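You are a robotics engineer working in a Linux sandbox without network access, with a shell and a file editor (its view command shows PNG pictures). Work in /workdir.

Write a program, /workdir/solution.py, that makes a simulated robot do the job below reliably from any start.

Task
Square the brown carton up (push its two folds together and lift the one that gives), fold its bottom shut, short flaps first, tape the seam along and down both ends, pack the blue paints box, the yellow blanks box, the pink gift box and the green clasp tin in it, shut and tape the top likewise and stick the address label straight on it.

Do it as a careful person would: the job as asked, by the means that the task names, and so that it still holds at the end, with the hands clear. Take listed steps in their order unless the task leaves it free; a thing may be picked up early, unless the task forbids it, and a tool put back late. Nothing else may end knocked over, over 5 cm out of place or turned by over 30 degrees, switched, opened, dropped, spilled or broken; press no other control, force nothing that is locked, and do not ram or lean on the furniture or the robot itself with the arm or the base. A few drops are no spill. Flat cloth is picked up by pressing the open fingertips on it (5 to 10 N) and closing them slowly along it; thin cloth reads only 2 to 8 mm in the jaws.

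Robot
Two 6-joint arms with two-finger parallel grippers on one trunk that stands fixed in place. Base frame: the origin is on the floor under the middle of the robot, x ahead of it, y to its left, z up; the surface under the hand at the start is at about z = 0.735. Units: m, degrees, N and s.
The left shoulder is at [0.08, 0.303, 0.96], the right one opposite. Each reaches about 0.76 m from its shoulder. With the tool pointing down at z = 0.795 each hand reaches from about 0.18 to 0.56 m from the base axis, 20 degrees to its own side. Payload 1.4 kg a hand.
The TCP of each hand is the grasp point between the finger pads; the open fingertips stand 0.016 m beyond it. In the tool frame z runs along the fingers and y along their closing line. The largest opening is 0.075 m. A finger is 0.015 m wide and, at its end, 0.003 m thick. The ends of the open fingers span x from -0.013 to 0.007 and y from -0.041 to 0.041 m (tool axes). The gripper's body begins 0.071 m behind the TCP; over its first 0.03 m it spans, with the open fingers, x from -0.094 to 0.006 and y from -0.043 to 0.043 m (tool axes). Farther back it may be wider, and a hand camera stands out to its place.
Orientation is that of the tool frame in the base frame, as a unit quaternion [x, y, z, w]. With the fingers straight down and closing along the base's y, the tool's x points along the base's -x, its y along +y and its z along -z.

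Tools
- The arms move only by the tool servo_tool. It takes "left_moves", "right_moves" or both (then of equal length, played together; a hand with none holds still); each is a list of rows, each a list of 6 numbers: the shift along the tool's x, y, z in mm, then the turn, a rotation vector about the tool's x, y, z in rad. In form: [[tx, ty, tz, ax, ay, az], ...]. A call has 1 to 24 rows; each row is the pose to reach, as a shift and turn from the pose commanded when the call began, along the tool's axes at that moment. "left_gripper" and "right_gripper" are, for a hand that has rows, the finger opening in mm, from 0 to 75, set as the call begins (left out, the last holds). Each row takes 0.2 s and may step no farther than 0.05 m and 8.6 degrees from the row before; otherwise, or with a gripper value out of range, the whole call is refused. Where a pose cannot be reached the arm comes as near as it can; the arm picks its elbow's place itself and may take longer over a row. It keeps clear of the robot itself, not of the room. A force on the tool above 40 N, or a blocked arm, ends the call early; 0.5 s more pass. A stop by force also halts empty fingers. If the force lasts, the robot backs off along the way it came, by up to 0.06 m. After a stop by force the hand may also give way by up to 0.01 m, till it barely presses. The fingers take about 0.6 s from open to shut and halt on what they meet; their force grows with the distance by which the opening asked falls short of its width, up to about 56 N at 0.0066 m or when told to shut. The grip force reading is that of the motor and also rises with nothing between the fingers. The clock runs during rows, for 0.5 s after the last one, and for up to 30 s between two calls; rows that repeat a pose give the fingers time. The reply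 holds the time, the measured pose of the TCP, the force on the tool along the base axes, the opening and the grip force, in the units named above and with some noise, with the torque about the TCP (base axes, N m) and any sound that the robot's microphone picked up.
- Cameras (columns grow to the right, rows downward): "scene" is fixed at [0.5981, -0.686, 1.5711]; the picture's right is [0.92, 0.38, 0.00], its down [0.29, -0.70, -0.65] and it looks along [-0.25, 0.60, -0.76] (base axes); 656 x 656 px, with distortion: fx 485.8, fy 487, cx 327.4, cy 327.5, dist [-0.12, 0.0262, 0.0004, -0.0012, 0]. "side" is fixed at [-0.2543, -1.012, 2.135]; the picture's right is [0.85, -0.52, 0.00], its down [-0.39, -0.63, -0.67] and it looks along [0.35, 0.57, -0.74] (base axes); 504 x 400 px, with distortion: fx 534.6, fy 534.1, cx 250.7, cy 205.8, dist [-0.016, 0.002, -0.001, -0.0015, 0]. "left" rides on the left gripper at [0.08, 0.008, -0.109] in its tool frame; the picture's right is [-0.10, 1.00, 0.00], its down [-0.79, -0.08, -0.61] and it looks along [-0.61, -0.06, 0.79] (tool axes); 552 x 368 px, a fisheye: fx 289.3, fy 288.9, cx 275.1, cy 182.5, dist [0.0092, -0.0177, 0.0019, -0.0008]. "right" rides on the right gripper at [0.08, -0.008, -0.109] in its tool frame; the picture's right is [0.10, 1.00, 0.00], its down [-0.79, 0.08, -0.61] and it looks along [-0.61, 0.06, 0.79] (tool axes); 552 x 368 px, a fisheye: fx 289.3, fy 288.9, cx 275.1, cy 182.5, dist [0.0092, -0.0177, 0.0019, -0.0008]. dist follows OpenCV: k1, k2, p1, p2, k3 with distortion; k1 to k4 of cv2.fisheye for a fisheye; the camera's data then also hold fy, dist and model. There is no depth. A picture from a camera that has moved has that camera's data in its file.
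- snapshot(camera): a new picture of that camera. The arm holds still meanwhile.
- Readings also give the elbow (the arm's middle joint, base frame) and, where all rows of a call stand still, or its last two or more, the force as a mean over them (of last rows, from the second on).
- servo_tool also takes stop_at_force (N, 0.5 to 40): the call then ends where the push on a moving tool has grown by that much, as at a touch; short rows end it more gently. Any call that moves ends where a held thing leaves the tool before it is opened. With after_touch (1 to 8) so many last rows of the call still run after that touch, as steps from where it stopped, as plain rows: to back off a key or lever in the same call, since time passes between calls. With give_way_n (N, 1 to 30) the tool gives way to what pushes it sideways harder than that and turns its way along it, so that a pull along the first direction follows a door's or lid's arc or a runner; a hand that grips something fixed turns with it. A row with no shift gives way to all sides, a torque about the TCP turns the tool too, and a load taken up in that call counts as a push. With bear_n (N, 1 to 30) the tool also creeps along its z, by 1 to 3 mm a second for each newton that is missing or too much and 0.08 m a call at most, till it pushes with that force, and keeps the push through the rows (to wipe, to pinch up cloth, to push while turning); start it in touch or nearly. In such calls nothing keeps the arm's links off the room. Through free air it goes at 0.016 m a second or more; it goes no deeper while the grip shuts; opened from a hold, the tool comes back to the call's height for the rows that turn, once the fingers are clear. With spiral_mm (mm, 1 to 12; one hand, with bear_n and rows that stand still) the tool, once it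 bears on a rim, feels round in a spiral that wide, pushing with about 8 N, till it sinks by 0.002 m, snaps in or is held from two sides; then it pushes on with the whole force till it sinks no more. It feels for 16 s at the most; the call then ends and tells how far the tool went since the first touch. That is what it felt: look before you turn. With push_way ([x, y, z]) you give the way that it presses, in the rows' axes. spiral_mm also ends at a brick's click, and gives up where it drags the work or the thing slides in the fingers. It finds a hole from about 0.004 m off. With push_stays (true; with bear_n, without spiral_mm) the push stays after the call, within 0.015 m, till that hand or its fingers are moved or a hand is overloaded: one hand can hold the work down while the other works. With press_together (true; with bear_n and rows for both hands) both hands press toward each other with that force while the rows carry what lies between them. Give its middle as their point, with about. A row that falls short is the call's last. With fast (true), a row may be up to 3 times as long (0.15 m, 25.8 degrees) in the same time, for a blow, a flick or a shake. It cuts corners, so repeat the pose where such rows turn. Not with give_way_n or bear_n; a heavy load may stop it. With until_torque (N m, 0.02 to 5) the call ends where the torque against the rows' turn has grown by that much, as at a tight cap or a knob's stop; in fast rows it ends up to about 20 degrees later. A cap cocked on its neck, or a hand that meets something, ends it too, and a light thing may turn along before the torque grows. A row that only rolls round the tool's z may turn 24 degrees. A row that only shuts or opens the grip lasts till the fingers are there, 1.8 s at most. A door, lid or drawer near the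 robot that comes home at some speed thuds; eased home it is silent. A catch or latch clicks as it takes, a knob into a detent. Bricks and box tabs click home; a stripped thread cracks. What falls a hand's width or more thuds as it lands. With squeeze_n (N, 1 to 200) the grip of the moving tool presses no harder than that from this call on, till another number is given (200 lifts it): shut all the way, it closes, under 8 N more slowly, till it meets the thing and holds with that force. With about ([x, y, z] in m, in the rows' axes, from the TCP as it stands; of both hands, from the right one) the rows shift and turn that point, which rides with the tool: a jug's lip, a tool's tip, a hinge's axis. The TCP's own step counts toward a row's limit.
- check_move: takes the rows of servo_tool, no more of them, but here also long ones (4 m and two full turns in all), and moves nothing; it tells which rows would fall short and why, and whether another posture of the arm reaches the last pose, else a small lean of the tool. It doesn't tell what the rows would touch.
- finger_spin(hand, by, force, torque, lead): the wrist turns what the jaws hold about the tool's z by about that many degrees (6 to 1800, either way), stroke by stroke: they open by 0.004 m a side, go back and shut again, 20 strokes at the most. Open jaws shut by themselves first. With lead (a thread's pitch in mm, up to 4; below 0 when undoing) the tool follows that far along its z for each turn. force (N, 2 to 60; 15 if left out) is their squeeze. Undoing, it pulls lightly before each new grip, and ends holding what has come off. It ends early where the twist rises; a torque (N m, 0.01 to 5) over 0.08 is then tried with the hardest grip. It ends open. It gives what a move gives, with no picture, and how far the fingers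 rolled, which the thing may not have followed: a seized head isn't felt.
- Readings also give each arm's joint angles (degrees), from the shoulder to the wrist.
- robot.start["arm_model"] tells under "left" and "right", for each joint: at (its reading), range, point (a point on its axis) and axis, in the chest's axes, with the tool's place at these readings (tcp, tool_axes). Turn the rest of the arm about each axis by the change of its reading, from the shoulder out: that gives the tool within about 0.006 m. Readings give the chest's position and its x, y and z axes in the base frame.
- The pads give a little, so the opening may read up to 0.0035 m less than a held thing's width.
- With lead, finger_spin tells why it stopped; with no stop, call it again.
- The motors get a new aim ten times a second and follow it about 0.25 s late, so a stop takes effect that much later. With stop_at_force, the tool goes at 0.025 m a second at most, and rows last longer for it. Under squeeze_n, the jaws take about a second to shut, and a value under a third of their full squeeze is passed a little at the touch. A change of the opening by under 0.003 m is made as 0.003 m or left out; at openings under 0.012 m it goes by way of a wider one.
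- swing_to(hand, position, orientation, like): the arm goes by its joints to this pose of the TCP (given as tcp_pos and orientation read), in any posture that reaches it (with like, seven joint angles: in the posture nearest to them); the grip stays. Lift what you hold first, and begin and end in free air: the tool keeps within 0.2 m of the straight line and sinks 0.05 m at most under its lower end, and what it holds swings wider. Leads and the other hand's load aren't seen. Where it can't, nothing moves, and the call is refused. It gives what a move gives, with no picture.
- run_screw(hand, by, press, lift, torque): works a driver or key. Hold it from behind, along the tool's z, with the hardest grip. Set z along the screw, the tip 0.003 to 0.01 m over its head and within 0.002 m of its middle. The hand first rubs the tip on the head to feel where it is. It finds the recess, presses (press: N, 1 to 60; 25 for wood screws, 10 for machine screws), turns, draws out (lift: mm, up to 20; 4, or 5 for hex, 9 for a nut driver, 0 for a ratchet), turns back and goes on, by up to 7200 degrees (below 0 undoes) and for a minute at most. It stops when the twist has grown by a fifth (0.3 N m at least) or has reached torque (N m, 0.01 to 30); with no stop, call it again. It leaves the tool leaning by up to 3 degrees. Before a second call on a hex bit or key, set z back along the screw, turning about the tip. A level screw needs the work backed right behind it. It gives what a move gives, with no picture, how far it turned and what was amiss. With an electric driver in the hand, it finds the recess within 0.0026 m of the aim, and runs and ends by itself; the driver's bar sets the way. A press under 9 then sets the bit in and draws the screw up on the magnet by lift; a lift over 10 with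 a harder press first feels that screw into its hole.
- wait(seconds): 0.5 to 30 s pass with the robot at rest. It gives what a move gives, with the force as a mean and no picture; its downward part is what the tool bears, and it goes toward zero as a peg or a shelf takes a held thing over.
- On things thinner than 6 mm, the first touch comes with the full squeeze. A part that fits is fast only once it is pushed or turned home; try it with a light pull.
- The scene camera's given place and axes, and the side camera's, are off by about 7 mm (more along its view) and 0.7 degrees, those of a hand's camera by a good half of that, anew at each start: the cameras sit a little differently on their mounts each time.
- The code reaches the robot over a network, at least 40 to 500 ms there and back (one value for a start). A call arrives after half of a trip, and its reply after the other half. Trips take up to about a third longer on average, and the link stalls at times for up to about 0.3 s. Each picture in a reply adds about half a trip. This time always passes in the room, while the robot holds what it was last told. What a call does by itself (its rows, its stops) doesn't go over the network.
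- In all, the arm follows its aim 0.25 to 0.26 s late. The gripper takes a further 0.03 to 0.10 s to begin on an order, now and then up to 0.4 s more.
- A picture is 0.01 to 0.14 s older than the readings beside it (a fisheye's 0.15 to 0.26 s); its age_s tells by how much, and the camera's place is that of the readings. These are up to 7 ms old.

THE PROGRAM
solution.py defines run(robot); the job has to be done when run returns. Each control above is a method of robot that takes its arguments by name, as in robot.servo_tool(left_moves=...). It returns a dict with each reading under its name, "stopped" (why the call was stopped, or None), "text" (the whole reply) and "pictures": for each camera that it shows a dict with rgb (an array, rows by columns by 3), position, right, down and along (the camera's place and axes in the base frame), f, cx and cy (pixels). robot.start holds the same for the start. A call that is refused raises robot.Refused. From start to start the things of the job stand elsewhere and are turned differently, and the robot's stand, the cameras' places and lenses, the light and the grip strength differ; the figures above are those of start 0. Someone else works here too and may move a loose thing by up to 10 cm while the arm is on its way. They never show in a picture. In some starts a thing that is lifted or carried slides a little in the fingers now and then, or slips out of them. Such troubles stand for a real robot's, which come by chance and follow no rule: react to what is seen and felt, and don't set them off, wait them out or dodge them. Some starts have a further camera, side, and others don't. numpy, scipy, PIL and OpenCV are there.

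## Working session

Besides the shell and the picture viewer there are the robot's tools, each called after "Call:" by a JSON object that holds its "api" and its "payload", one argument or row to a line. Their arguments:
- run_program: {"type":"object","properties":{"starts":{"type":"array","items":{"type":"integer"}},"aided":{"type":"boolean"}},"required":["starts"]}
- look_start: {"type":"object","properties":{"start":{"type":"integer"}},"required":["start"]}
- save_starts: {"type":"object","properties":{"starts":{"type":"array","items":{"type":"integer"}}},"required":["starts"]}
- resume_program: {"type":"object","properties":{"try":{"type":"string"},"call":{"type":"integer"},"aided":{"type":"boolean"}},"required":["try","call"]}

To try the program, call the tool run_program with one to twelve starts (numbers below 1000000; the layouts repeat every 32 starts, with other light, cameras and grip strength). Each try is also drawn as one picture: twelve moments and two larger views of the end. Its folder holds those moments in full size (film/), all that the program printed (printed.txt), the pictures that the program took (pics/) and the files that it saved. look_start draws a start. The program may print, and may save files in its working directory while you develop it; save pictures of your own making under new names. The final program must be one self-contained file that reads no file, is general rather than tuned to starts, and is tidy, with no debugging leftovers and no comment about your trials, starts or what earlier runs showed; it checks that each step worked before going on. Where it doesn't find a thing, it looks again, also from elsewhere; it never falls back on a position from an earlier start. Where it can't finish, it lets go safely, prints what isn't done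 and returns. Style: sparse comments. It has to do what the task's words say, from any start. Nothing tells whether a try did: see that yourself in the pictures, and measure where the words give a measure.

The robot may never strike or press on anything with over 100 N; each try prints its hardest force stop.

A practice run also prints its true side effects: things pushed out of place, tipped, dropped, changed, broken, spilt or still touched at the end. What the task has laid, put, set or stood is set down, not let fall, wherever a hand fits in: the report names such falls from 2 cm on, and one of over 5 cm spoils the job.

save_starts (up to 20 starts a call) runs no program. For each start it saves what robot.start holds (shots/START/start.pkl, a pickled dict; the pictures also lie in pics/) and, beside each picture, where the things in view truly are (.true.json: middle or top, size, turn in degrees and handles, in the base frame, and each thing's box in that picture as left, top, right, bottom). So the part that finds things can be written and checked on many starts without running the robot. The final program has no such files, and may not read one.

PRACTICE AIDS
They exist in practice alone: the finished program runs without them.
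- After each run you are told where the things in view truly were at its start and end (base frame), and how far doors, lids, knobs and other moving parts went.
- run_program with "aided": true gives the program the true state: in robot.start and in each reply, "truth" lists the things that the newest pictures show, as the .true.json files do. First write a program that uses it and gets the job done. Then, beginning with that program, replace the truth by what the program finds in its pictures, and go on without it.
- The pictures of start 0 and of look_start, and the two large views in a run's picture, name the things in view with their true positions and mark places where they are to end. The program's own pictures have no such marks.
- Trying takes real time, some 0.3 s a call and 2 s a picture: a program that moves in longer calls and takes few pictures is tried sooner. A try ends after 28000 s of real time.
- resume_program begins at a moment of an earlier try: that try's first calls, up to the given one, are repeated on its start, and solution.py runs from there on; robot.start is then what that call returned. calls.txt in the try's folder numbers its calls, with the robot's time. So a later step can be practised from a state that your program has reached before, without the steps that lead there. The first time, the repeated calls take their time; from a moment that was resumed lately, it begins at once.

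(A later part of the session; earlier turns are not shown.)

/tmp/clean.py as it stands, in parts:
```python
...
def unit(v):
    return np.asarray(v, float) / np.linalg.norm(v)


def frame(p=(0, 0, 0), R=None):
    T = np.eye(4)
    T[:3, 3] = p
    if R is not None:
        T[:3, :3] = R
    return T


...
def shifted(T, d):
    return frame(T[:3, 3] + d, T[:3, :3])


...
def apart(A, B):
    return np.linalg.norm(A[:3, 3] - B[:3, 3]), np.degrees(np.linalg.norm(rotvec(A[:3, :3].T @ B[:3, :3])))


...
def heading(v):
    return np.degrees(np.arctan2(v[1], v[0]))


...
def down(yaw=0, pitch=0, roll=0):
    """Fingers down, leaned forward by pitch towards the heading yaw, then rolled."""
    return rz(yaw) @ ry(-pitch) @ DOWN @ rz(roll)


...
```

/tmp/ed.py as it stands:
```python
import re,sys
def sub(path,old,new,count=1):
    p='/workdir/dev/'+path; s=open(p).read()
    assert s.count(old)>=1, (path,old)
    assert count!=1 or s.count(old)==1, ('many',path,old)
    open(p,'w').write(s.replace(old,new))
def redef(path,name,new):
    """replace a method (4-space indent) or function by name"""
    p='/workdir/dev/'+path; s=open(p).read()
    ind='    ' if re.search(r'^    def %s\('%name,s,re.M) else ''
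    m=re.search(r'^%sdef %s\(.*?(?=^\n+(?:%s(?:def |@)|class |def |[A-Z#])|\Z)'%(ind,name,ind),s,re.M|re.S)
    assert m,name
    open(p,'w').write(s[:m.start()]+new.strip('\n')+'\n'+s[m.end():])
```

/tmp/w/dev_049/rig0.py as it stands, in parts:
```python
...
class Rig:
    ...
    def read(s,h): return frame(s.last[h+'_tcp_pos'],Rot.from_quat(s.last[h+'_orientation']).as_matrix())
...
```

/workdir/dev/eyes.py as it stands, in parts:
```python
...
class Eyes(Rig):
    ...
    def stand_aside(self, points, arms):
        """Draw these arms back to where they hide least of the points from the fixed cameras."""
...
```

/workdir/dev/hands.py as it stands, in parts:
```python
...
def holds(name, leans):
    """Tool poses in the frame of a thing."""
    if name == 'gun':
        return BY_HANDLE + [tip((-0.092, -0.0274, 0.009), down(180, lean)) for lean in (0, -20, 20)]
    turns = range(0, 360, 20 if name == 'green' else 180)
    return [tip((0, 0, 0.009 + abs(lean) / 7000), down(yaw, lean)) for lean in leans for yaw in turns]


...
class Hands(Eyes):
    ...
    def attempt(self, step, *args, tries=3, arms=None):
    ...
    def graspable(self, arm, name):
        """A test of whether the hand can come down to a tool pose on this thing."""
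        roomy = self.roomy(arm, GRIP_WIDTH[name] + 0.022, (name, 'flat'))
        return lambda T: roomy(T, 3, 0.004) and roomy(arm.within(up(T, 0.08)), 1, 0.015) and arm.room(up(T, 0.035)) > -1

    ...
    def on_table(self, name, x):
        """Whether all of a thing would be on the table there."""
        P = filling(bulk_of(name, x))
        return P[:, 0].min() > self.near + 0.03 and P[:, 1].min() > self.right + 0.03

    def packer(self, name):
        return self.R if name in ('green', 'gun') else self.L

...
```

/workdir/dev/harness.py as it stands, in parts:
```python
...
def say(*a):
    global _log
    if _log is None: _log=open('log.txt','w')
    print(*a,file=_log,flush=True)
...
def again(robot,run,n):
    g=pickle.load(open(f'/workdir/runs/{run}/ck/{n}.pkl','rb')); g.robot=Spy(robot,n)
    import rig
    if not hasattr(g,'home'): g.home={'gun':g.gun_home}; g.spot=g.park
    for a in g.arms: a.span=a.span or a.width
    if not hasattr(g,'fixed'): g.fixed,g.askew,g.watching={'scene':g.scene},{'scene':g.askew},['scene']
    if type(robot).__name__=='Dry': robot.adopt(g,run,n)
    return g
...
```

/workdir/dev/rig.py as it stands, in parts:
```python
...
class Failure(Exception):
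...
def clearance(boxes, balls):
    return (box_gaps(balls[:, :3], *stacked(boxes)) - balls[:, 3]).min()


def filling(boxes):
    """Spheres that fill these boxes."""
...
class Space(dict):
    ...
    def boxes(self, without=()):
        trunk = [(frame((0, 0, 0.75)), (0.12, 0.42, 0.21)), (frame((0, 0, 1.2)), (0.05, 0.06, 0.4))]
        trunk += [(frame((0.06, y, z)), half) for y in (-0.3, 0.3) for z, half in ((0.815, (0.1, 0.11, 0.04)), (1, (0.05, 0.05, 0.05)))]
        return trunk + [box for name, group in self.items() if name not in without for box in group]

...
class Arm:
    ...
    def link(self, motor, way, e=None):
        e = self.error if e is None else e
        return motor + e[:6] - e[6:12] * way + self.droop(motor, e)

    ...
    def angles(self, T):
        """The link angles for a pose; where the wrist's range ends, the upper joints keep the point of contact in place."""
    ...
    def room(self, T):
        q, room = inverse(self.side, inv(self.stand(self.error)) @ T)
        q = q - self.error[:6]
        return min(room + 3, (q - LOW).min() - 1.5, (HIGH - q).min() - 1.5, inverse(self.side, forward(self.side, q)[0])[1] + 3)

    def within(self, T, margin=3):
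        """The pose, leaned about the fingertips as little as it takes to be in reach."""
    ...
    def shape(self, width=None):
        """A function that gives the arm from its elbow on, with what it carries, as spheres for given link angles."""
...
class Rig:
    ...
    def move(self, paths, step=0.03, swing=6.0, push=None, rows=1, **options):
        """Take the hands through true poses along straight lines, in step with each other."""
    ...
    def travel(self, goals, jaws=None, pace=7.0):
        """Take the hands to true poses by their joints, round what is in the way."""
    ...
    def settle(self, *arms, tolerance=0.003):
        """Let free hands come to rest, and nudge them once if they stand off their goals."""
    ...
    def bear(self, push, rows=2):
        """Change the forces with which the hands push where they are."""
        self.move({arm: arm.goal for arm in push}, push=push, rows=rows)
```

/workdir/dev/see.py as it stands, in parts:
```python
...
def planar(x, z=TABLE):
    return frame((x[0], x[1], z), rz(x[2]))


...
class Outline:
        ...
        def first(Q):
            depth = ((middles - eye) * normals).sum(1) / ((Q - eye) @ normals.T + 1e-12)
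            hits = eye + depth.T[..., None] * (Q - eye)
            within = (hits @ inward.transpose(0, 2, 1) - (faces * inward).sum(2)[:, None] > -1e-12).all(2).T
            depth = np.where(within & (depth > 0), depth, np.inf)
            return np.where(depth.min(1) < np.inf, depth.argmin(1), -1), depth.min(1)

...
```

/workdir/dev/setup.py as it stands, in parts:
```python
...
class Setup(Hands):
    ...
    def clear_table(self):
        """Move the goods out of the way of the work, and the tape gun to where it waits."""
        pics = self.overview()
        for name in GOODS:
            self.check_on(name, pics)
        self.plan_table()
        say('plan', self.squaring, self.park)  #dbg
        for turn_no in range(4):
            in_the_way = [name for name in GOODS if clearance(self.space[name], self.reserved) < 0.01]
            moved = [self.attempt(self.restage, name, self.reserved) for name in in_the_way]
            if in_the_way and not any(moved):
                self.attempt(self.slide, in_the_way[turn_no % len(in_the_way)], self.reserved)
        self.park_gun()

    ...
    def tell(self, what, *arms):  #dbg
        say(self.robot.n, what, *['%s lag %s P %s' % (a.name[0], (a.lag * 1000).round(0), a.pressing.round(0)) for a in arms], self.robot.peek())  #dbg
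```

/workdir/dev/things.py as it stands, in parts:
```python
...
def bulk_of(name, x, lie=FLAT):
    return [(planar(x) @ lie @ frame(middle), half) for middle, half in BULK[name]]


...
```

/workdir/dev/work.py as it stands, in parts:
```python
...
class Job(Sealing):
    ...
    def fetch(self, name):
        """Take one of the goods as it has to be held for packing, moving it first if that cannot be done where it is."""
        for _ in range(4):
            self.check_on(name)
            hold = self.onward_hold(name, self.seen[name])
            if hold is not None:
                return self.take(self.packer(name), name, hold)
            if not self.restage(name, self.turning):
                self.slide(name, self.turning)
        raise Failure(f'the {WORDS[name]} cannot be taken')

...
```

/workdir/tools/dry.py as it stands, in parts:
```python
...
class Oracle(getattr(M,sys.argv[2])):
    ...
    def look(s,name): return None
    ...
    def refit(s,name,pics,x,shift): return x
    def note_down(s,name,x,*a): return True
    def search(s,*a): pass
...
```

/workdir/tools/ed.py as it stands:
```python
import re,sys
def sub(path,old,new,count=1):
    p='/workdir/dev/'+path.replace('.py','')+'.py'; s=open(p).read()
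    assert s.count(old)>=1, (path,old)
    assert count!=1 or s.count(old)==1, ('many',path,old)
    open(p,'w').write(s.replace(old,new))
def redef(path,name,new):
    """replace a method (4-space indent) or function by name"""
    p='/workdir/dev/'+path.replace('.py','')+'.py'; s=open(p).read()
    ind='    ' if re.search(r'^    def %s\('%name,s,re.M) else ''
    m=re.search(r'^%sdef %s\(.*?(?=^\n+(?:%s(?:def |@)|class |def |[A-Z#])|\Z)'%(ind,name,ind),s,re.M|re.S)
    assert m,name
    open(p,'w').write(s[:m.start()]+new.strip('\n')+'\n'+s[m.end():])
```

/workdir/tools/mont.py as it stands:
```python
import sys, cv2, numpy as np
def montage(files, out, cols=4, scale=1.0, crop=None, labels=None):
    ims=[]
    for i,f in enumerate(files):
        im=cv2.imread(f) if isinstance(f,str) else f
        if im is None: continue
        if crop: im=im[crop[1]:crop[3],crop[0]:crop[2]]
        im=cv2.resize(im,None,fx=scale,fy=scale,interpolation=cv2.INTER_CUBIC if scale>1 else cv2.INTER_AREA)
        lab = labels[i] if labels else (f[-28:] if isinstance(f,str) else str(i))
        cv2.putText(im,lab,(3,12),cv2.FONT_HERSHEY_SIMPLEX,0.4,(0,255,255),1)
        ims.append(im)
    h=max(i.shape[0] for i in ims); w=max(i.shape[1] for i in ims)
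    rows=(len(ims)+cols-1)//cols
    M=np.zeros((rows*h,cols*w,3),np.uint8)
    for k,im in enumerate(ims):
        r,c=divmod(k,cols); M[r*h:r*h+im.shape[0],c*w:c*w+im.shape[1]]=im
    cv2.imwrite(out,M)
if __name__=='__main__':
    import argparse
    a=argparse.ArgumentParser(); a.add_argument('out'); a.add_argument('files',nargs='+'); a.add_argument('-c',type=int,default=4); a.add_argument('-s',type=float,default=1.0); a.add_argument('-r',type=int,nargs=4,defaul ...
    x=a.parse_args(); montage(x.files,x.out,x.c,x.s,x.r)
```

```bash
cd /workdir; ls runs/082_start132 runs/082_start132/film | head -40; python3 tools/mont.py /tmp/m.png runs/082_start132/snaps/0528_scene.png runs/082_start132/snaps/0529_side.png -c 2 -s 1.3
```

```text
runs/082_start132:
calls.txt
ck
film
film.png
fits
log.txt
pics
printed.txt
snaps
solution.py
trace.txt

runs/082_start132/film:
00_0s.png
01_214s.png
02_582s.png
03_728s.png
04_912s.png
05_984s.png
06_1037s.png
07_1075s.png
08_1130s.png
09_1164s.png
10_1232s.png
11_1259s.png
```

View /tmp/m.png

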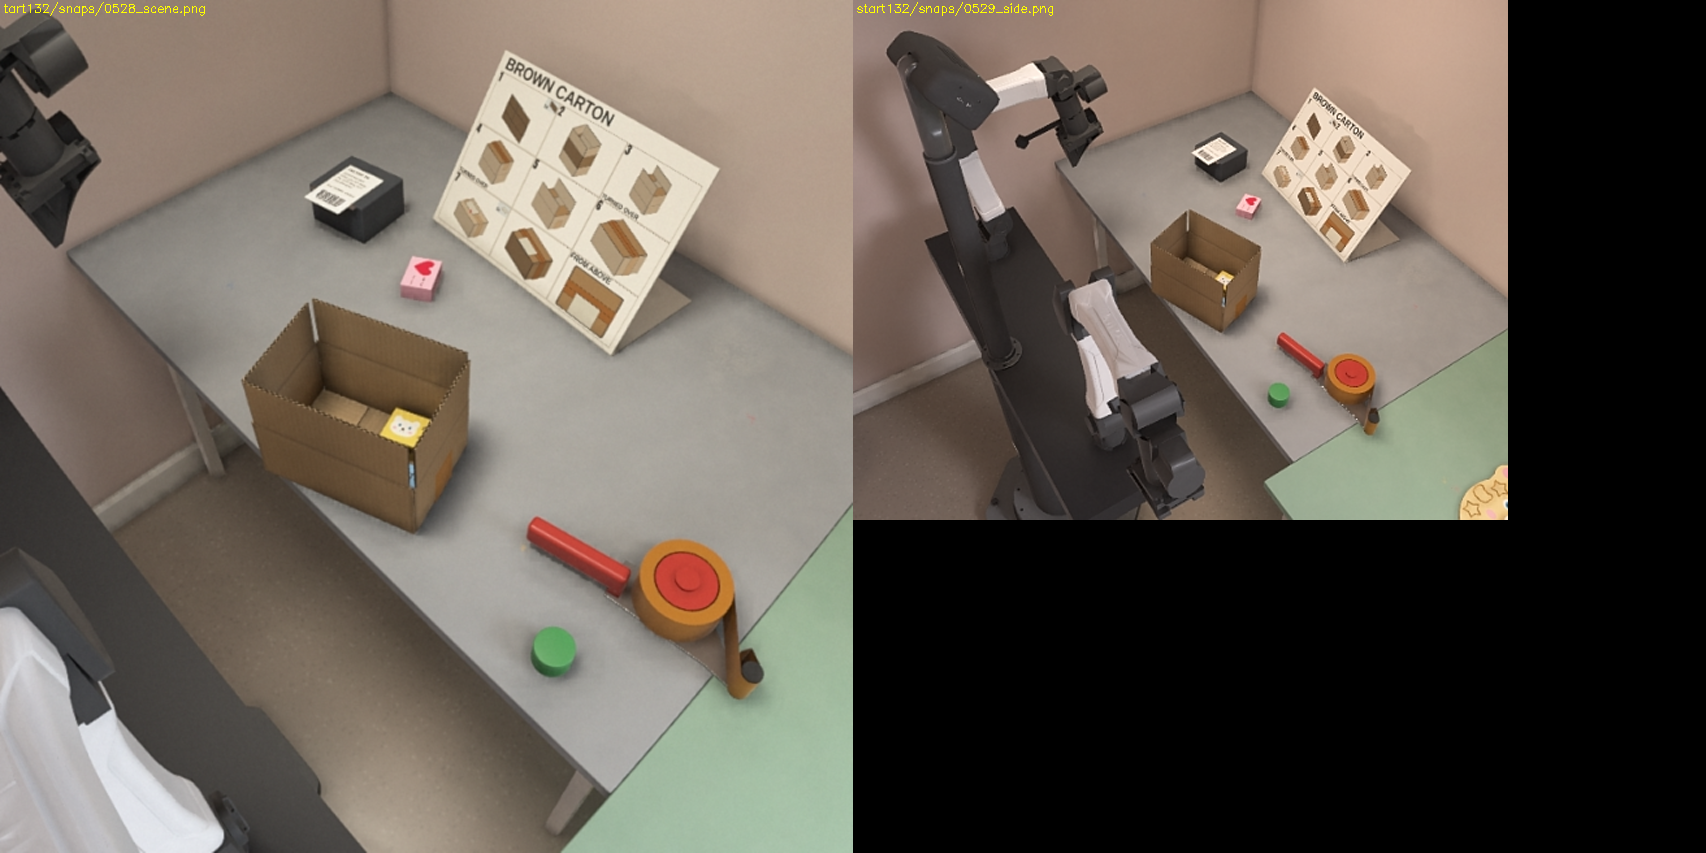

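```bash
cd /workdir; cat tools/oracle_more.py | head -60; python3 tools/dry.py work Job 'g.space.pop("unknown",0)
o=[]
for nm in GOODS:
    a=g.packer(nm); x=g.seen[nm]; t=g.graspable(a,nm)
    r=np.hypot(x[0]-.06,x[1]-.3*a.side)
    if not any(t(planar(x)@h) for h in holds(nm,ANY_LEANS)): o.append((nm,x.round(3),round(r,3)))
print("   ",round(g.near,2),o)' | grep -v "^[0-9]" | cat -n | cut -c1-200
```

```text
def _tube(s):
    x=np.r_[s.seen['flat'],0 if getattr(s.__dict__.get('robot'),'raised',0) else -88,M.OPEN]; s.robot.raised=1
    s.space['flat']=carton_bulk(tube(x),OPEN,OPEN); s.stand_aside(filling(s.space['flat'])[:,:3],s.arms); return x
Oracle.see_tube=_tube
def _flaps(s):
    s.stand_aside(filling(s.space['carton'])[:,:3],s.arms); return min(s.upper[2:])>80
Oracle.held_shut=lambda s:True
Oracle.see_flaps=_flaps
def _posture(s):
    k=s.robot.__dict__.setdefault('posture',[180,-90,0]); roll=k.pop(0); x=np.r_[s.box[:2,3],heading(s.box[:3,0])]
    if roll==-90: x[:2]+=(rz(x[2])@vec(0,-.006,0))[:2]
    s.stand_aside(filling(s.space['carton'])[:,:3],s.arms)
    s.place_carton(planar(x)@frame(M.POSTURES[roll]*UP,rx(roll)),OPEN,SHUT); return roll,x
Oracle.see_posture=_posture
Oracle.push_folds=lambda s,C:s.bear({a:-2*UP for a in s.arms})
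Arm.pressing=property(lambda a:a.push*2)
_plain=Oracle.peer
Arm.touch=property(lambda a:at(a.pose,a.contact)+(a.push*(1,1,0)*.004 if a.held=='gun' and np.linalg.norm(a.push)>3 else 0))
Oracle.taped=lambda s,stop:True
Oracle.see_label=lambda s:None
Dry.swing_to=lambda s,**k:s.reading()
Oracle.lies_inside=lambda s,n:True
M.from_above=lambda *a:(np.zeros(1),np.ones(1))

M.seek=lambda pics,shape,x,*a:x
M.likeness=lambda pics,shape,x:-abs(x[3])
class _Fit:
    def __init__(s,pics,shape,x,*a): s.x,s.support,s.count,s.shown=x,1,100,1
M.Fit=_Fit
     1	    0.24 []Traceback (most recent call last):
  File "/workdir/tools/dry.py", line 53, in <module>
    print(n,'%ds/%ds'%(d.rows*.2,time.time()-t),*[f'{k}={v}' for k,v in d.low.items()],err,flush=True)
                                 ~~~~~~~~~~~^~
TypeError: unsupported operand type(s) for -: 'float' and 'function'
```

```bash
cd /workdir; python3 tools/dry.py work Job 'g.space.pop("unknown",0)
o=[]
for nm in GOODS:
    a=g.packer(nm); x=g.seen[nm]; tt=g.graspable(a,nm)
    r=np.hypot(x[0]-.06,x[1]-.3*a.side)
    if not any(tt(planar(x)@h) for h in holds(nm,ANY_LEANS)): o.append((nm,x.round(3),round(r,3)))
print("   ",n,round(g.near,2),o, "max r",round(max(np.hypot(g.seen[k][0]-.06,g.seen[k][1]-.3*g.packer(k).side) for k in GOODS),2))' | grep -v "^[0-9]" | cut -c1-200
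```

```text
    0 0.24 [] max r 0.4
    1 0.34 [] max r 0.64
    2 0.24 [] max r 0.45
    3 0.24 [] max r 0.42
    4 0.39 [('yellow', array([ 0.641,  0.384, 77.   ]), np.float64(0.587)), ('pink', array([   0.77 ,    0.195, -148.   ]), np.float64(0.718))] max r 0.72
    5 0.19 [] max r 0.37
    6 0.34 [] max r 0.55
    7 0.24 [] max r 0.43
    8 0.29 [] max r 0.46
    9 0.24 [] max r 0.36
    10 0.24 [] max r 0.37
    11 0.19 [] max r 0.45
    12 0.19 [] max r 0.37
    13 0.24 [] max r 0.43
    14 0.24 [] max r 0.36
    15 0.34 [('blue', array([   0.721,    0.328, -168.   ]), np.float64(0.662))] max r 0.66
    16 0.24 [] max r 0.55
    17 0.34 [('pink', array([  0.566,   0.358, -81.   ]), np.float64(0.509))] max r 0.54
    18 0.34 [] max r 0.54
    19 0.24 [] max r 0.48
    20 0.24 [] max r 0.43
    21 0.29 [] max r 0.5
    22 0.29 [] max r 0.42
    23 0.24 [] max r 0.41
    24 0.19 [] max r 0.39
    25 0.19 [] max r 0.39
    26 0.24 [('pink', array([   0.612,    0.247, -141.   ]), np.float64(0.555))] max r 0.55
    27 0.24 [] max r 0.54
    28 0.19 [] max r 0.38
    29 0.24 [] max r 0.42
    30 0.34 [] max r 0.5
    31 0.29 [('pink', array([ 0.515,  0.289, 53.   ]), np.float64(0.455))] max r 0.52
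```

```bash
cd /workdir; for f in $(grep -l "^slide" runs/*/log.txt); do echo $f; grep -A2 "^slide" $f | grep -E "^slide|saw" | head -6 | cut -c1-130; grep -m1 "saw $(grep -m1 '^slide' $f | cut -d' ' -f2)" $f | cut -c1-100; done | head -60; sed -n 1,60p dev/geo.py | grep -n "def down" -A6
```

```text
runs/059_start58/log.txt
slide pink [-0.077  0.046  0.   ] [-5.633 68.685 45.105 46.836 -0.237  0.016]
98 saw pink [ 0.542  0.288 37.631] 1.00/34 err [ 2.7 -1.6 -1.4]
slide pink [-0.05   0.001  0.   ] [-1.321 48.558 84.126 27.957 -0.181  0.001]
106 saw pink [ 0.497  0.289 37.588] 0.94/32 err [ 3.2 -2.1 -1.4]
110 saw pink [ 0.499  0.293 38.124] 1.00/102 err [ 5.   1.8 -0.9]
65 saw pink [ 0.615  0.244 38.005] 0.85/29 err [ 2.8 -2.6 -1. ]
runs/061_start58/log.txt
slide pink [-0.077  0.046  0.   ] [-5.61  68.442 45.169 46.854 -0.142  0.059]
99 saw pink [ 0.543  0.289 34.937] 1.00/34 err [ 2.9 -2.  -1.1]
slide pink [-0.05   0.001  0.   ] [-1.234 48.583 83.652 28.239 -0.097  0.04 ]
107 saw pink [ 0.497  0.29  34.524] 0.97/33 err [ 2.6 -1.5 -1.5]
110 saw gun [ 0.459 -0.264  6.345] 0.89/137 err [-1.2 -1.  -0.7]
65 saw pink [ 0.615  0.245 38.305] 0.85/29 err [ 2.7 -2.5 -0.7]
runs/069_start98/log.txt
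slide pink [-0.087 -0.025  0.   ] [15.613 41.025 98.611 21.518  0.227 -0.136]
444 saw pink [ 0.397  0.399 27.418] 0.94/34 err [-18.6  -0.3   4.4]
448 saw pink [ 0.404  0.398 23.299] 1.00/94 err [-11.7  -0.5   0.3]
73 saw pink [ 0.476  0.421 27.494] 0.92/33 err [-18.8   1.3   4.5]
runs/075_start225/log.txt
slide blue [-0.057 -0.069  0.   ] [21.24  68.638 53.127 23.706  2.659 86.87 ]
452 saw blue [ 0.591  0.506 48.04 ] 0.97/76 err [ 3.6 -2.6  0. ]
458 saw blue [ 0.595  0.515 47.991] 1.00/109 err [ 8.3  6.4 -0. ]
75 saw blue [ 0.644  0.566 47.303] 0.96/74 err [ 2.9 -3.6  0.3]
runs/082_start132/log.txt
slide yellow [-0.089 -0.014  0.   ] [ 4.536 64.553 54.457 41.403  1.583 85.76 ]
495 saw yellow [ 0.544  0.375 78.073] 0.81/54 err [-11.3   1.4   0.1]
501 saw yellow [ 0.551  0.381 78.358] 0.95/104 err [-3.6  7.5  0.4]
slide pink [-0.075  0.049  0.   ] [-8.591 78.918 37.33  14.109  0.333 -0.335]
529 saw pink [ 0.762  0.2   32.968] 0.92/55 err [-8.3  4.9  1. ]
slide pink [-0.075  0.049  0.   ] [-8.589 78.947 37.271 14.139  0.333 -0.335]
72 saw yellow [ 0.63   0.386 76.742] 0.89/59 err [-10.5   1.8  -0.3]
```

```bash
cd /workdir; cat > solution.py <<'E'
import sys; sys.path.insert(0,'/workdir/dev')
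from work import *
from harness import *
@guarded
def run(robot):
    g=again(robot,'082_start132',518)
    arm,x=g.L,g.seen['pink']
    inward=unit(vec(0.06 - x[0], 0.3 - x[1], 0))
    T=tip(vec(x[0], x[1], TABLE + 0.028) + 0.012 * inward, down(heading(-inward), 50, 0))
    def snap(w):
        g.look('scene'); g.look('side'); g.look('left'); g.tell(w,arm); say('  touch',arm.touch-(0,0,TABLE),arm.link(arm.motor,arm.way).round(1))
    g.travel({arm: arm.within(shifted(T, 0.03 * inward + 0.05 * UP), 1)}, {arm: 0}); snap('above')
    g.move({arm: [arm.within(up(T, 0.02), -1), T]}, step=0.012); snap('down')
    g.bear({arm: -3.5 * UP}); snap('bear')
    g.move({arm: shifted(T, 0.04*inward)}, step=0.012, push={arm: inward - 3.5 * UP}); snap('half')
    g.move({arm: shifted(T, 0.08*inward)}, step=0.012, push={arm: inward - 3.5 * UP}); snap('end')
E
```

```text
(no output)
```

Call:
{"api": "resume_program", "payload": {
  "try": "082_start132",
  "call": 518,
  "aided": true
}}

```text
start 132: the program ran to its end; ended at 911 s after 20 calls; force stops 0; side effects: none; picture: runs/084_start132/film.png
truly, at the start (base frame, m): blue paints box middle [0.546, 0.534, 0.754], turned -44.0 degrees; brown carton inside top [0.494, 0.161, 0.813], turned -104.0 degrees; yellow blanks box middle [0.641, 0.384, 0.752], turned 77.0 degrees; pink gift box middle [0.77, 0.195, 0.749], turned -148.0 degrees; green clasp tin middle [0.454, -0.358, 0.752], turned 117.0 degrees; address label middle [0.785, 0.4, 0.81], turned -82.0 degrees; brown carton back bottom flap middle [0.414, 0.027, 0.746], turned to 0.0 degrees (shut 90.0, open 0.0); brown carton right bottom flap middle [0.409, -0.008, 0.739], turned to -0.0 degrees (shut 90.0, open 0.0); brown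 carton right wall middle [0.491, -0.029, 0.739], turned to 2.0 degrees (shut 90.0, open 0.0); brown carton back wall middle [0.5, 0.005, 0.746], turned to 178.0 degrees (shut 90.0, open 0.0); brown carton front bottom flap middle [0.451, 0.172, 0.737], turned to 0.0 degrees (shut 90.0, open 0.0); brown carton left bottom flap middle [0.464, 0.205, 0.743], turned to 0.0 degrees (shut 90.0, open 0.0); brown carton right top flap middle [0.573, -0.05, 0.739], turned to -0.0 degrees (shut 90.0, open 0.0); brown carton back top flap middle [0.586, -0.017, 0.746], turned to 0.0 degrees (shut 90.0, open 0.0); brown carton left wall middle [0.546, 0.184, 0.743], turned to 2.0 degrees (shut 90.0, open 0.0); brown carton front top flap middle [0.623, 0.128, 0.737], turned to 0.0 degrees (shut 90.0, open 0.0)
truly, at the end (base frame, m): brown carton middle [0.557, 0.024, 0.789], turned -70.0 degrees; blue paints box middle [0.471, -0.064, 0.762], turned -70.0 degrees; yellow blanks box middle [0.542, -0.041, 0.76], turned -68.0 degrees; pink gift box middle [0.77, 0.195, 0.749], turned -148.0 degrees; green clasp tin middle [0.454, -0.358, 0.752], turned 117.0 degrees; address label middle [0.785, 0.4, 0.81], turned -82.0 degrees; brown carton left wall middle [0.446, 0.102, 0.788], turned to 89.8 degrees (shut 90.0, open 0.0); label feeder middle [0.811, 0.404, 0.772], turned -82.0 degrees; brown carton left bottom flap middle [0.46, 0.067, 0.741], turned to 89.8 degrees (shut 90.0, open 0.0); brown carton front bottom flap middle [0.521, 0.011, 0.737], turned to 89.5 degrees (shut 90.0, open 0.0); brown carton front top flap middle [0.556, 0.024, 0.878], turned to -0.2 degrees (shut 90.0, open 0.0); brown carton left top flap middle [0.445, 0.102, 0.873], turned to 0.4 degrees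 (shut 90.0, open 0.0); leaflet middle [0.979, 0.089, 0.868], turned -95.0 degrees; brown carton back wall middle [0.413, -0.029, 0.787], turned to 90.2 degrees (shut 90.0, open 0.0); brown carton right wall middle [0.523, -0.107, 0.788], turned to 89.8 degrees (shut 90.0, open 0.0); brown carton back top flap middle [0.413, -0.029, 0.876], turned to 1.2 degrees (shut 90.0, open 0.0)
truly, parts that move: brown carton back bottom flap turns from 90 (shut) to 0 (open) degrees: 0 at the start, -15.9 to 90.6 on the way, 90.1 at the end; brown carton right bottom flap turns from 90 (shut) to 0 (open) degrees: -0 at the start, -0 to 172 on the way, 89.8 at the end; brown carton right wall turns from 90 (shut) to 0 (open) degrees: 2 at the start, 2 to 135 on the way, 89.8 at the end; brown carton back wall turns from 90 (shut) to 0 (open) degrees: 178 at the start, 45 to 178 on the way, 90.2 at the end; brown carton front bottom flap turns from 90 (shut) to 0 (open) degrees: 0 at the start, -7.6 to 90.3 on the way, 89.5 at the end; brown carton left bottom flap turns from 90 (shut) to 0 (open) degrees: 0 at the start, 0 to 172 on the way, 89.8 at the end; brown carton right top flap turns from 90 (shut) to 0 (open) degrees: -0 at the start, -0 to -0 on the way, -0 at the end; brown carton back top flap turns from 90 (shut) to 0 (open) degrees: 0 at the start, -0.2 to 8.2 on the way, 1.2 at the end
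```

```bash
cd /workdir; cut -c1-200 runs/084_start132/log.txt | head -20; ls runs/084_start132/snaps/*.png | tr '\n' ' '; python3 tools/mont.py /tmp/m.png runs/084_start132/snaps/*_scene.png -c 5 -s 1.3 -r 130 60 400 300;  python3 tools/mont.py /tmp/m2.png runs/084_start132/snaps/*_left.png -c 5 -s 0.64; python3 -c "
import cv2,numpy as np
a,b=cv2.imread('/tmp/m.png'),cv2.imread('/tmp/m2.png'); w=min(a.shape[1],b.shape[1]); cv2.imwrite('/tmp/m.png',np.vstack([a[:,:w],b[:,:w]]))"
```

```text
522 above l lag [ -6.   6. -10.] P [ 2. -1. -0.] 
  touch [0.714 0.212 0.068] [-8.2 60.  64.3  8.4  0.3  0.2]
526 down l lag [4. 5. 6.] P [-2. -0.  1.] 
  touch [0.753 0.207 0.034] [-8.2 73.  48.7  7.5  0.7 -0.4]
530 bear l lag [5. 5. 5.] P [-1. -1. -3.] 
  touch [0.755 0.207 0.033] [-8.2 73.7 47.7  7.7  0.8 -0.4]
534 half l lag [-16.   9. -25.] P [-0. -1. -1.] 
  touch [0.694 0.216 0.003] [-8.2 63.9 71.3 -0.2  0.8 -0.4]
538 end l lag [-12.   6. -20.] P [-2. -0. -0.] 
  touch [0.659 0.219 0.008] [-8.4 56.  87.4 -9.5  0.9 -0.5]
real time 25
runs/084_start132/snaps/0520_scene.png runs/084_start132/snaps/0521_side.png runs/084_start132/snaps/0522_left.png runs/084_start132/snaps/0524_scene.png runs/084_start132/snaps/0525_side.png runs/084_start132/snaps/0526_left.png runs/084_start132/snaps/0528_scene.png runs/084_start132/snaps/0529_side.png runs/084_start132/snaps/0530_left.png runs/084_start132/snaps/0532_scene.png runs/084_start132/snaps/0533_side.png runs/084_start132/snaps/0534_left.png runs/084_start132/snaps/0536_scene.png runs/084_start132/snaps/0537_side.png runs/084_start132/snaps/0538_left.png 
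```

View /tmp/m.png

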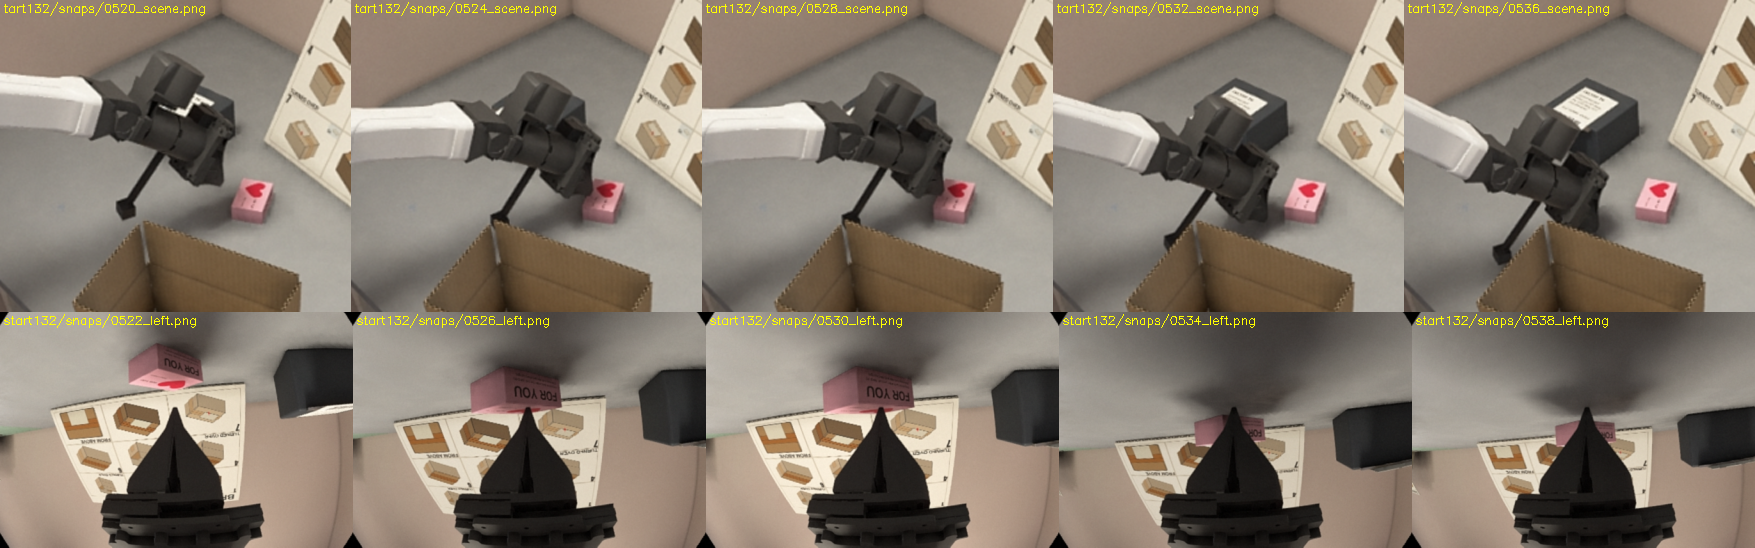

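```bash
cd /workdir; cat > /tmp/e.py <<'E'
exec(open('/workdir/tools/ed.py').read())
redef('hands','slide','''    def slides(self, name):
        """Poses of a fingertip on one of the goods, with shifts that bring it nearer or into the open; the best first."""
        arm, x = self.packer(name), self.seen[name]
        roomy, test, others = self.roomy(arm, 0, (name,)), self.graspable(arm, name), self.space.boxes((name,))
        inward, options = unit(vec(0.06 - x[0], 0.3 * arm.side - x[1], 0)), []
        for aside, far in itertools.product((0, 25, -25, 55, -55, 90, -90), (0.05, 0.09)):
            shift = rz(aside) @ inward * far
            gap = min(clearance(others, filling(bulk_of(name, x + s * shift))) for s in (0.5, 1))
            gain = min(gap, 0.015) * 3000 + 30 * any(test(planar(x + shift) @ hold) for hold in holds(name, ANY_LEANS))
            for lean, roll, past in itertools.product((20, 35, 45, 55, 65), (0, 90, -90), (0.01, 0, -0.01)):
                T = tip(vec(x[0], x[1], TABLE + GOODS[name][2]) - past * unit(shift), down(heading(-inward), lean, roll))
                if self.on_table(name, x + shift) and all(roomy(shifted(T, d), 0, 0.004) for d in (NONE, shift)):
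                    options.append((gain + min(arm.room(T), 6) * 3 - lean / (2 if roll else 1.5) + 100 * shift @ inward + 800 * past, T, shift))
        return [option[1:] for option in sorted(options, key=lambda option: -option[0])]

    def slide(self, name):
        """Slide one of the goods that cannot be grasped where it stands under a fingertip, in another posture if it does not follow."""
        arm, tried = self.packer(name), []
        for _ in range(4):
            x = self.seen[name]
            T, shift = next(((T, shift) for T, shift in self.slides(name) if all(apart(T, S)[1] > 5 for S in tried)), (None, None))
            if T is None:
                break
            tried.append(T)
            say('slide', name, shift, arm.angles(T))  #dbg
            self.travel({arm: arm.within(up(T @ frame((0, 0, -0.04)), 0.035), 1)}, {arm: 0})
            self.settle(arm)
            self.note_down(name, self.refit(name, [self.look(arm.name)], x, 0.025), 0.5, 0.3)
            x, T = self.seen[name], shifted(T, (self.seen[name] - x) * (1, 1, 0))
            self.move({arm: [arm.within(up(T, 0.03), -1), arm.within(up(T, 0.005), -1)]}, step=0.012)
            self.bear({arm: -3.5 * UP})
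            self.tell('on it', arm)  #dbg
            self.move({arm: shifted(T, shift)}, step=0.012, push={arm: unit(shift) - 3.5 * UP})
            self.bear({arm: NONE})
            self.move({arm: arm.within(up(arm.goal, 0.05))})
            self.seen[name], self.space[name] = x + shift, bulk_of(name, x + shift)
            self.stand_aside(vec(*x[:2], TABLE)[None], [arm])
            self.search(name)
            if (self.seen[name] - x)[:2] @ unit(shift)[:2] > 0.02:
                return
        raise Failure(f'the {WORDS[name]} is out of reach')
''')
sub('setup','self.attempt(self.slide, in_the_way[turn_no % len(in_the_way)], self.reserved)','self.attempt(self.slide, in_the_way[turn_no % len(in_the_way)])')
sub('work','self.slide(name, self.turning)','self.slide(name)')
E
python3 /tmp/e.py; cat > solution.py <<'E'
import sys; sys.path.insert(0,'/workdir/dev')
from work import *
from harness import *
@guarded
def run(robot):
    g=again(robot,'082_start132',518)
    g.slide('pink')
E
```

```text
(no output)
```

Call:
{"api": "resume_program", "payload": {
  "try": "082_start132",
  "call": 518,
  "aided": true
}}

```text
start 132: the program ran to its end; ended at 914 s after 12 calls; force stops 0; side effects: none; picture: runs/085_start132/film.png
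truly, at the start (base frame, m): blue paints box middle [0.546, 0.534, 0.754], turned -44.0 degrees; brown carton inside top [0.494, 0.161, 0.813], turned -104.0 degrees; yellow blanks box middle [0.641, 0.384, 0.752], turned 77.0 degrees; pink gift box middle [0.77, 0.195, 0.749], turned -148.0 degrees; green clasp tin middle [0.454, -0.358, 0.752], turned 117.0 degrees; address label middle [0.785, 0.4, 0.81], turned -82.0 degrees; brown carton back bottom flap middle [0.414, 0.027, 0.746], turned to 0.0 degrees (shut 90.0, open 0.0); brown carton right bottom flap middle [0.409, -0.008, 0.739], turned to -0.0 degrees (shut 90.0, open 0.0); brown carton right wall middle [0.491, -0.029, 0.739], turned to 2.0 degrees (shut 90.0, open 0.0); brown carton back wall middle [0.5, 0.005, 0.746], turned to 178.0 degrees (shut 90.0, open 0.0); brown carton front bottom flap middle [0.451, 0.172, 0.737], turned to 0.0 degrees (shut 90.0, open 0.0); brown carton left bottom flap middle [0.464, 0.205, 0.743], turned to 0.0 degrees (shut 90.0, open 0.0); brown carton right top flap middle [0.573, -0.05, 0.739], turned to -0.0 degrees (shut 90.0, open 0.0); brown carton back top flap middle [0.586, -0.017, 0.746], turned to 0.0 degrees (shut 90.0, open 0.0); brown carton left wall middle [0.546, 0.184, 0.743], turned to 2.0 degrees (shut 90.0, open 0.0); brown carton front top flap middle [0.623, 0.128, 0.737], turned to 0.0 degrees (shut 90.0, open 0.0)
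truly, at the end (base frame, m): brown carton middle [0.557, 0.024, 0.789], turned -70.0 degrees; blue paints box middle [0.471, -0.064, 0.762], turned -70.0 degrees; yellow blanks box middle [0.542, -0.041, 0.76], turned -68.0 degrees; pink gift box middle [0.757, 0.208, 0.749], turned -149.0 degrees; green clasp tin middle [0.454, -0.358, 0.752], turned 117.0 degrees; address label middle [0.785, 0.4, 0.81], turned -82.0 degrees; brown carton left top flap middle [0.445, 0.102, 0.873], turned to 0.4 degrees (shut 90.0, open 0.0); brown carton left wall middle [0.446, 0.102, 0.788], turned to 89.8 degrees (shut 90.0, open 0.0); brown carton back top flap middle [0.413, -0.029, 0.876], turned to 1.2 degrees (shut 90.0, open 0.0); brown carton front top flap middle [0.556, 0.024, 0.878], turned to -0.2 degrees (shut 90.0, open 0.0); brown carton left bottom flap middle [0.46, 0.067, 0.741], turned to 89.8 degrees (shut 90.0, open 0.0); brown carton back wall middle [0.413, -0.029, 0.787], turned to 90.2 degrees (shut 90.0, open 0.0)
truly, parts that move: brown carton back bottom flap turns from 90 (shut) to 0 (open) degrees: 0 at the start, 0 to 90.1 on the way, 90.1 at the end; brown carton right bottom flap turns from 90 (shut) to 0 (open) degrees: -0 at the start, -0 to 89.8 on the way, 89.8 at the end; brown carton right wall turns from 90 (shut) to 0 (open) degrees: 2 at the start, 2 to 89.8 on the way, 89.8 at the end; brown carton back wall turns from 90 (shut) to 0 (open) degrees: 178 at the start, 90.2 to 178 on the way, 90.2 at the end; brown carton front bottom flap turns from 90 (shut) to 0 (open) degrees: 0 at the start, 0 to 89.5 on the way, 89.5 at the end; brown carton left bottom flap turns from 90 (shut) to 0 (open) degrees: 0 at the start, 0 to 89.8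 on the way, 89.8 at the end; brown carton right top flap turns from 90 (shut) to 0 (open) degrees: -0 at the start, -0 to -0 on the way, -0 at the end; brown carton back top flap turns from 90 (shut) to 0 (open) degrees: 0 at the start, 0 to 1.2 on the way, 1.2 at the end
```

```bash
cd /workdir; cut -c1-200 runs/085_start132/log.txt | head -30
```

```text
slide pink [-0.075  0.049  0.   ] [-13.092  80.755  36.998  17.71    3.463  86.431]
522 saw pink [ 0.762  0.197 32.201] 0.74/74 err [-7.6  1.5  0.2]
524 on it l lag [-1.  2. -6.] P [ 1. -0. -4.] 
530 saw pink [ 0.748  0.212 32.351] 0.93/56 err [-8.6  4.4  1.4]
real time 17
```

```bash
cd /workdir; python3 - <<'E'
exec(open('/workdir/tools/ed.py').read())
sub('hands',"""self.bear({arm: -3.5 * UP})
            self.tell('on it', arm)  #dbg
            self.move({arm: shifted(T, shift)}, step=0.012, push={arm: unit(shift) - 3.5 * UP})""","""self.bear({arm: -8 * UP})
            self.tell('on it', arm)  #dbg
            self.move({arm: shifted(T, shift)}, step=0.012, push={arm: 2 * unit(shift) - 8 * UP})
            self.tell('slid', arm)  #dbg""")
E
```

```text
(no output)
```

Call:
{"api": "resume_program", "payload": {
  "try": "082_start132",
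  "call": 518,
  "aided": true
}}

```text
start 132: the program ran to its end; ended at 914 s after 12 calls; force stops 0; side effects: none; picture: runs/086_start132/film.png
truly, at the start (base frame, m): blue paints box middle [0.546, 0.534, 0.754], turned -44.0 degrees; brown carton inside top [0.494, 0.161, 0.813], turned -104.0 degrees; yellow blanks box middle [0.641, 0.384, 0.752], turned 77.0 degrees; pink gift box middle [0.77, 0.195, 0.749], turned -148.0 degrees; green clasp tin middle [0.454, -0.358, 0.752], turned 117.0 degrees; address label middle [0.785, 0.4, 0.81], turned -82.0 degrees; brown carton back bottom flap middle [0.414, 0.027, 0.746], turned to 0.0 degrees (shut 90.0, open 0.0); brown carton right bottom flap middle [0.409, -0.008, 0.739], turned to -0.0 degrees (shut 90.0, open 0.0); brown carton right wall middle [0.491, -0.029, 0.739], turned to 2.0 degrees (shut 90.0, open 0.0); brown carton back wall middle [0.5, 0.005, 0.746], turned to 178.0 degrees (shut 90.0, open 0.0); brown carton front bottom flap middle [0.451, 0.172, 0.737], turned to 0.0 degrees (shut 90.0, open 0.0); brown carton left bottom flap middle [0.464, 0.205, 0.743], turned to 0.0 degrees (shut 90.0, open 0.0); brown carton right top flap middle [0.573, -0.05, 0.739], turned to -0.0 degrees (shut 90.0, open 0.0); brown carton back top flap middle [0.586, -0.017, 0.746], turned to 0.0 degrees (shut 90.0, open 0.0); brown carton left wall middle [0.546, 0.184, 0.743], turned to 2.0 degrees (shut 90.0, open 0.0); brown carton front top flap middle [0.623, 0.128, 0.737], turned to 0.0 degrees (shut 90.0, open 0.0)
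truly, at the end (base frame, m): brown carton middle [0.557, 0.024, 0.789], turned -70.0 degrees; blue paints box middle [0.471, -0.064, 0.762], turned -70.0 degrees; yellow blanks box middle [0.542, -0.041, 0.76], turned -68.0 degrees; pink gift box middle [0.73, 0.234, 0.749], turned -148.0 degrees; green clasp tin middle [0.454, -0.358, 0.752], turned 117.0 degrees; address label middle [0.785, 0.4, 0.81], turned -82.0 degrees; brown carton left top flap middle [0.445, 0.102, 0.873], turned to 0.4 degrees (shut 90.0, open 0.0); brown carton left wall middle [0.446, 0.102, 0.788], turned to 89.8 degrees (shut 90.0, open 0.0); brown carton back top flap middle [0.413, -0.029, 0.876], turned to 1.2 degrees (shut 90.0, open 0.0); brown carton front top flap middle [0.556, 0.024, 0.878], turned to -0.2 degrees (shut 90.0, open 0.0); brown carton left bottom flap middle [0.46, 0.067, 0.741], turned to 89.8 degrees (shut 90.0, open 0.0); brown carton back wall middle [0.413, -0.029, 0.787], turned to 90.2 degrees (shut 90.0, open 0.0)
truly, parts that move: brown carton back bottom flap turns from 90 (shut) to 0 (open) degrees: 0 at the start, 0 to 90.1 on the way, 90.1 at the end; brown carton right bottom flap turns from 90 (shut) to 0 (open) degrees: -0 at the start, -0 to 89.8 on the way, 89.8 at the end; brown carton right wall turns from 90 (shut) to 0 (open) degrees: 2 at the start, 2 to 89.8 on the way, 89.8 at the end; brown carton back wall turns from 90 (shut) to 0 (open) degrees: 178 at the start, 90.2 to 178 on the way, 90.2 at the end; brown carton front bottom flap turns from 90 (shut) to 0 (open) degrees: 0 at the start, 0 to 89.5 on the way, 89.5 at the end; brown carton left bottom flap turns from 90 (shut) to 0 (open) degrees: 0 at the start, 0 to 89.8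 on the way, 89.8 at the end; brown carton right top flap turns from 90 (shut) to 0 (open) degrees: -0 at the start, -0 to -0 on the way, -0 at the end; brown carton back top flap turns from 90 (shut) to 0 (open) degrees: 0 at the start, 0 to 1.2 on the way, 1.2 at the end
```

```bash
cd /workdir; cut -c1-200 runs/086_start132/log.txt | head -30
```

```text
slide pink [-0.075  0.049  0.   ] [-13.092  80.755  36.998  17.71    3.463  86.431]
522 saw pink [ 0.765  0.194 32.592] 1.00/100 err [-4.8 -0.7  0.6]
524 on it l lag [-1.  1. -9.] P [-2.  0. -5.] 
525 slid l lag [-45.   9. -61.] P [-3.  1. -1.] 
530 saw pink [ 0.721  0.237 33.002] 0.95/57 err [-9.5  3.4  1. ]
real time 16
```

```bash
cd /workdir; cut -c1-220 runs/086_start132/trace.txt | head -12; ls runs/086_start132/film; python3 tools/mont.py /tmp/m.png runs/086_start132/film/0[3-8]*.png -c 3 -s 1.6 -r 130 60 400 300
```

```text
519 519 slide/travel l 13 ok q [-13.  63.  57.  15.   4.  86.] dq [ 0.3  0.4 -0.2  1.4 -0.2 -1. ] push [0. 0. 0.] P [-0.3 -0.5  1.2] F [0.5 0.7 0.6] w 0.0
520 520 slide/settle l 1 ok q [-13.  63.  57.  15.   4.  86.] dq [ 0.5  0.5 -0.1  0.1  0.2  0. ] push [0. 0. 0.] P [-2.3 -0.7  1.6] F [ 2.1 -0.8  2.1] w 0.0
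521 521 slide/settle l 2 ok q [-13.  63.  57.  15.   4.  86.] dq [ 0.2 -0.1  0.7 -0.3  0.2  0.2] push [0. 0. 0.] P [-1.2 -0.2  0.8] F [ 7.4 -1.2 -1.7] w 0.0
523 523 slide/move l 7 ok q [-14.  83.  31.  21.   4.  86.] dq [-0.1 -3.   0.  -5.4  1.4  0.3] push [0. 0. 0.] P [ 1.3 -0.1 -4.6] F [-8.2  1.2  7.5] w 0.0
524 524 slide/bear/move l 2 ok q [-14.  83.  31.  21.   4.  86.] dq [-0.2  0.7  0.8 -1.5  1.1  0.1] push [-0. -0. -8.] P [-2.1  0.2 -5. ] F [-4.4  2.5  6.2] w 0.0
525 525 slide/move l 8 ok q [-10.  59.  82.  -6.   1.  89.] dq [ 0.3  3.2  1.1  7.4 -0.7 -1. ] push [-1.7  1.1 -8. ] P [-3.1  0.6 -0.6] F [ 5.4 -1.5 -0.9] w 0.0
526 526 slide/bear/move l 2 ok q [-10.  59.  82.  -6.   1.  89.] dq [ 0.3  0.1 -0.8  0.6 -0.6 -0. ] push [0. 0. 0.] P [-2.6 -0.1  1.9] F [ 6.4 -1.3 -1.6] w 0.0
527 527 slide/move l 2 ok q [-10.  53.  82.   1.   1.  89.] dq [ 0.2 -0.9  0.5 -1.3 -0.5  0.1] push [0. 0. 0.] P [-1.3 -0.   0.1] F [-0.6  0.2 -1.1] w 0.0
528 528 slide/stand_aside/travel l 14 ok q [  0. -12. 101.  78.   0.   0.] dq [ 0.2 -0.  -0.6 -0.5 -0.3  2.1] push [0. 0. 0.] P [-0.1 -0.4 -1.3] F [ 1.1 -0.5  2.7] w 0.0
00_894s.png
01_894s.png
02_894s.png
03_914s.png
04_914s.png
05_914s.png
06_914s.png
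07_914s.png
08_914s.png
09_914s.png
10_914s.png
11_914s.png
```

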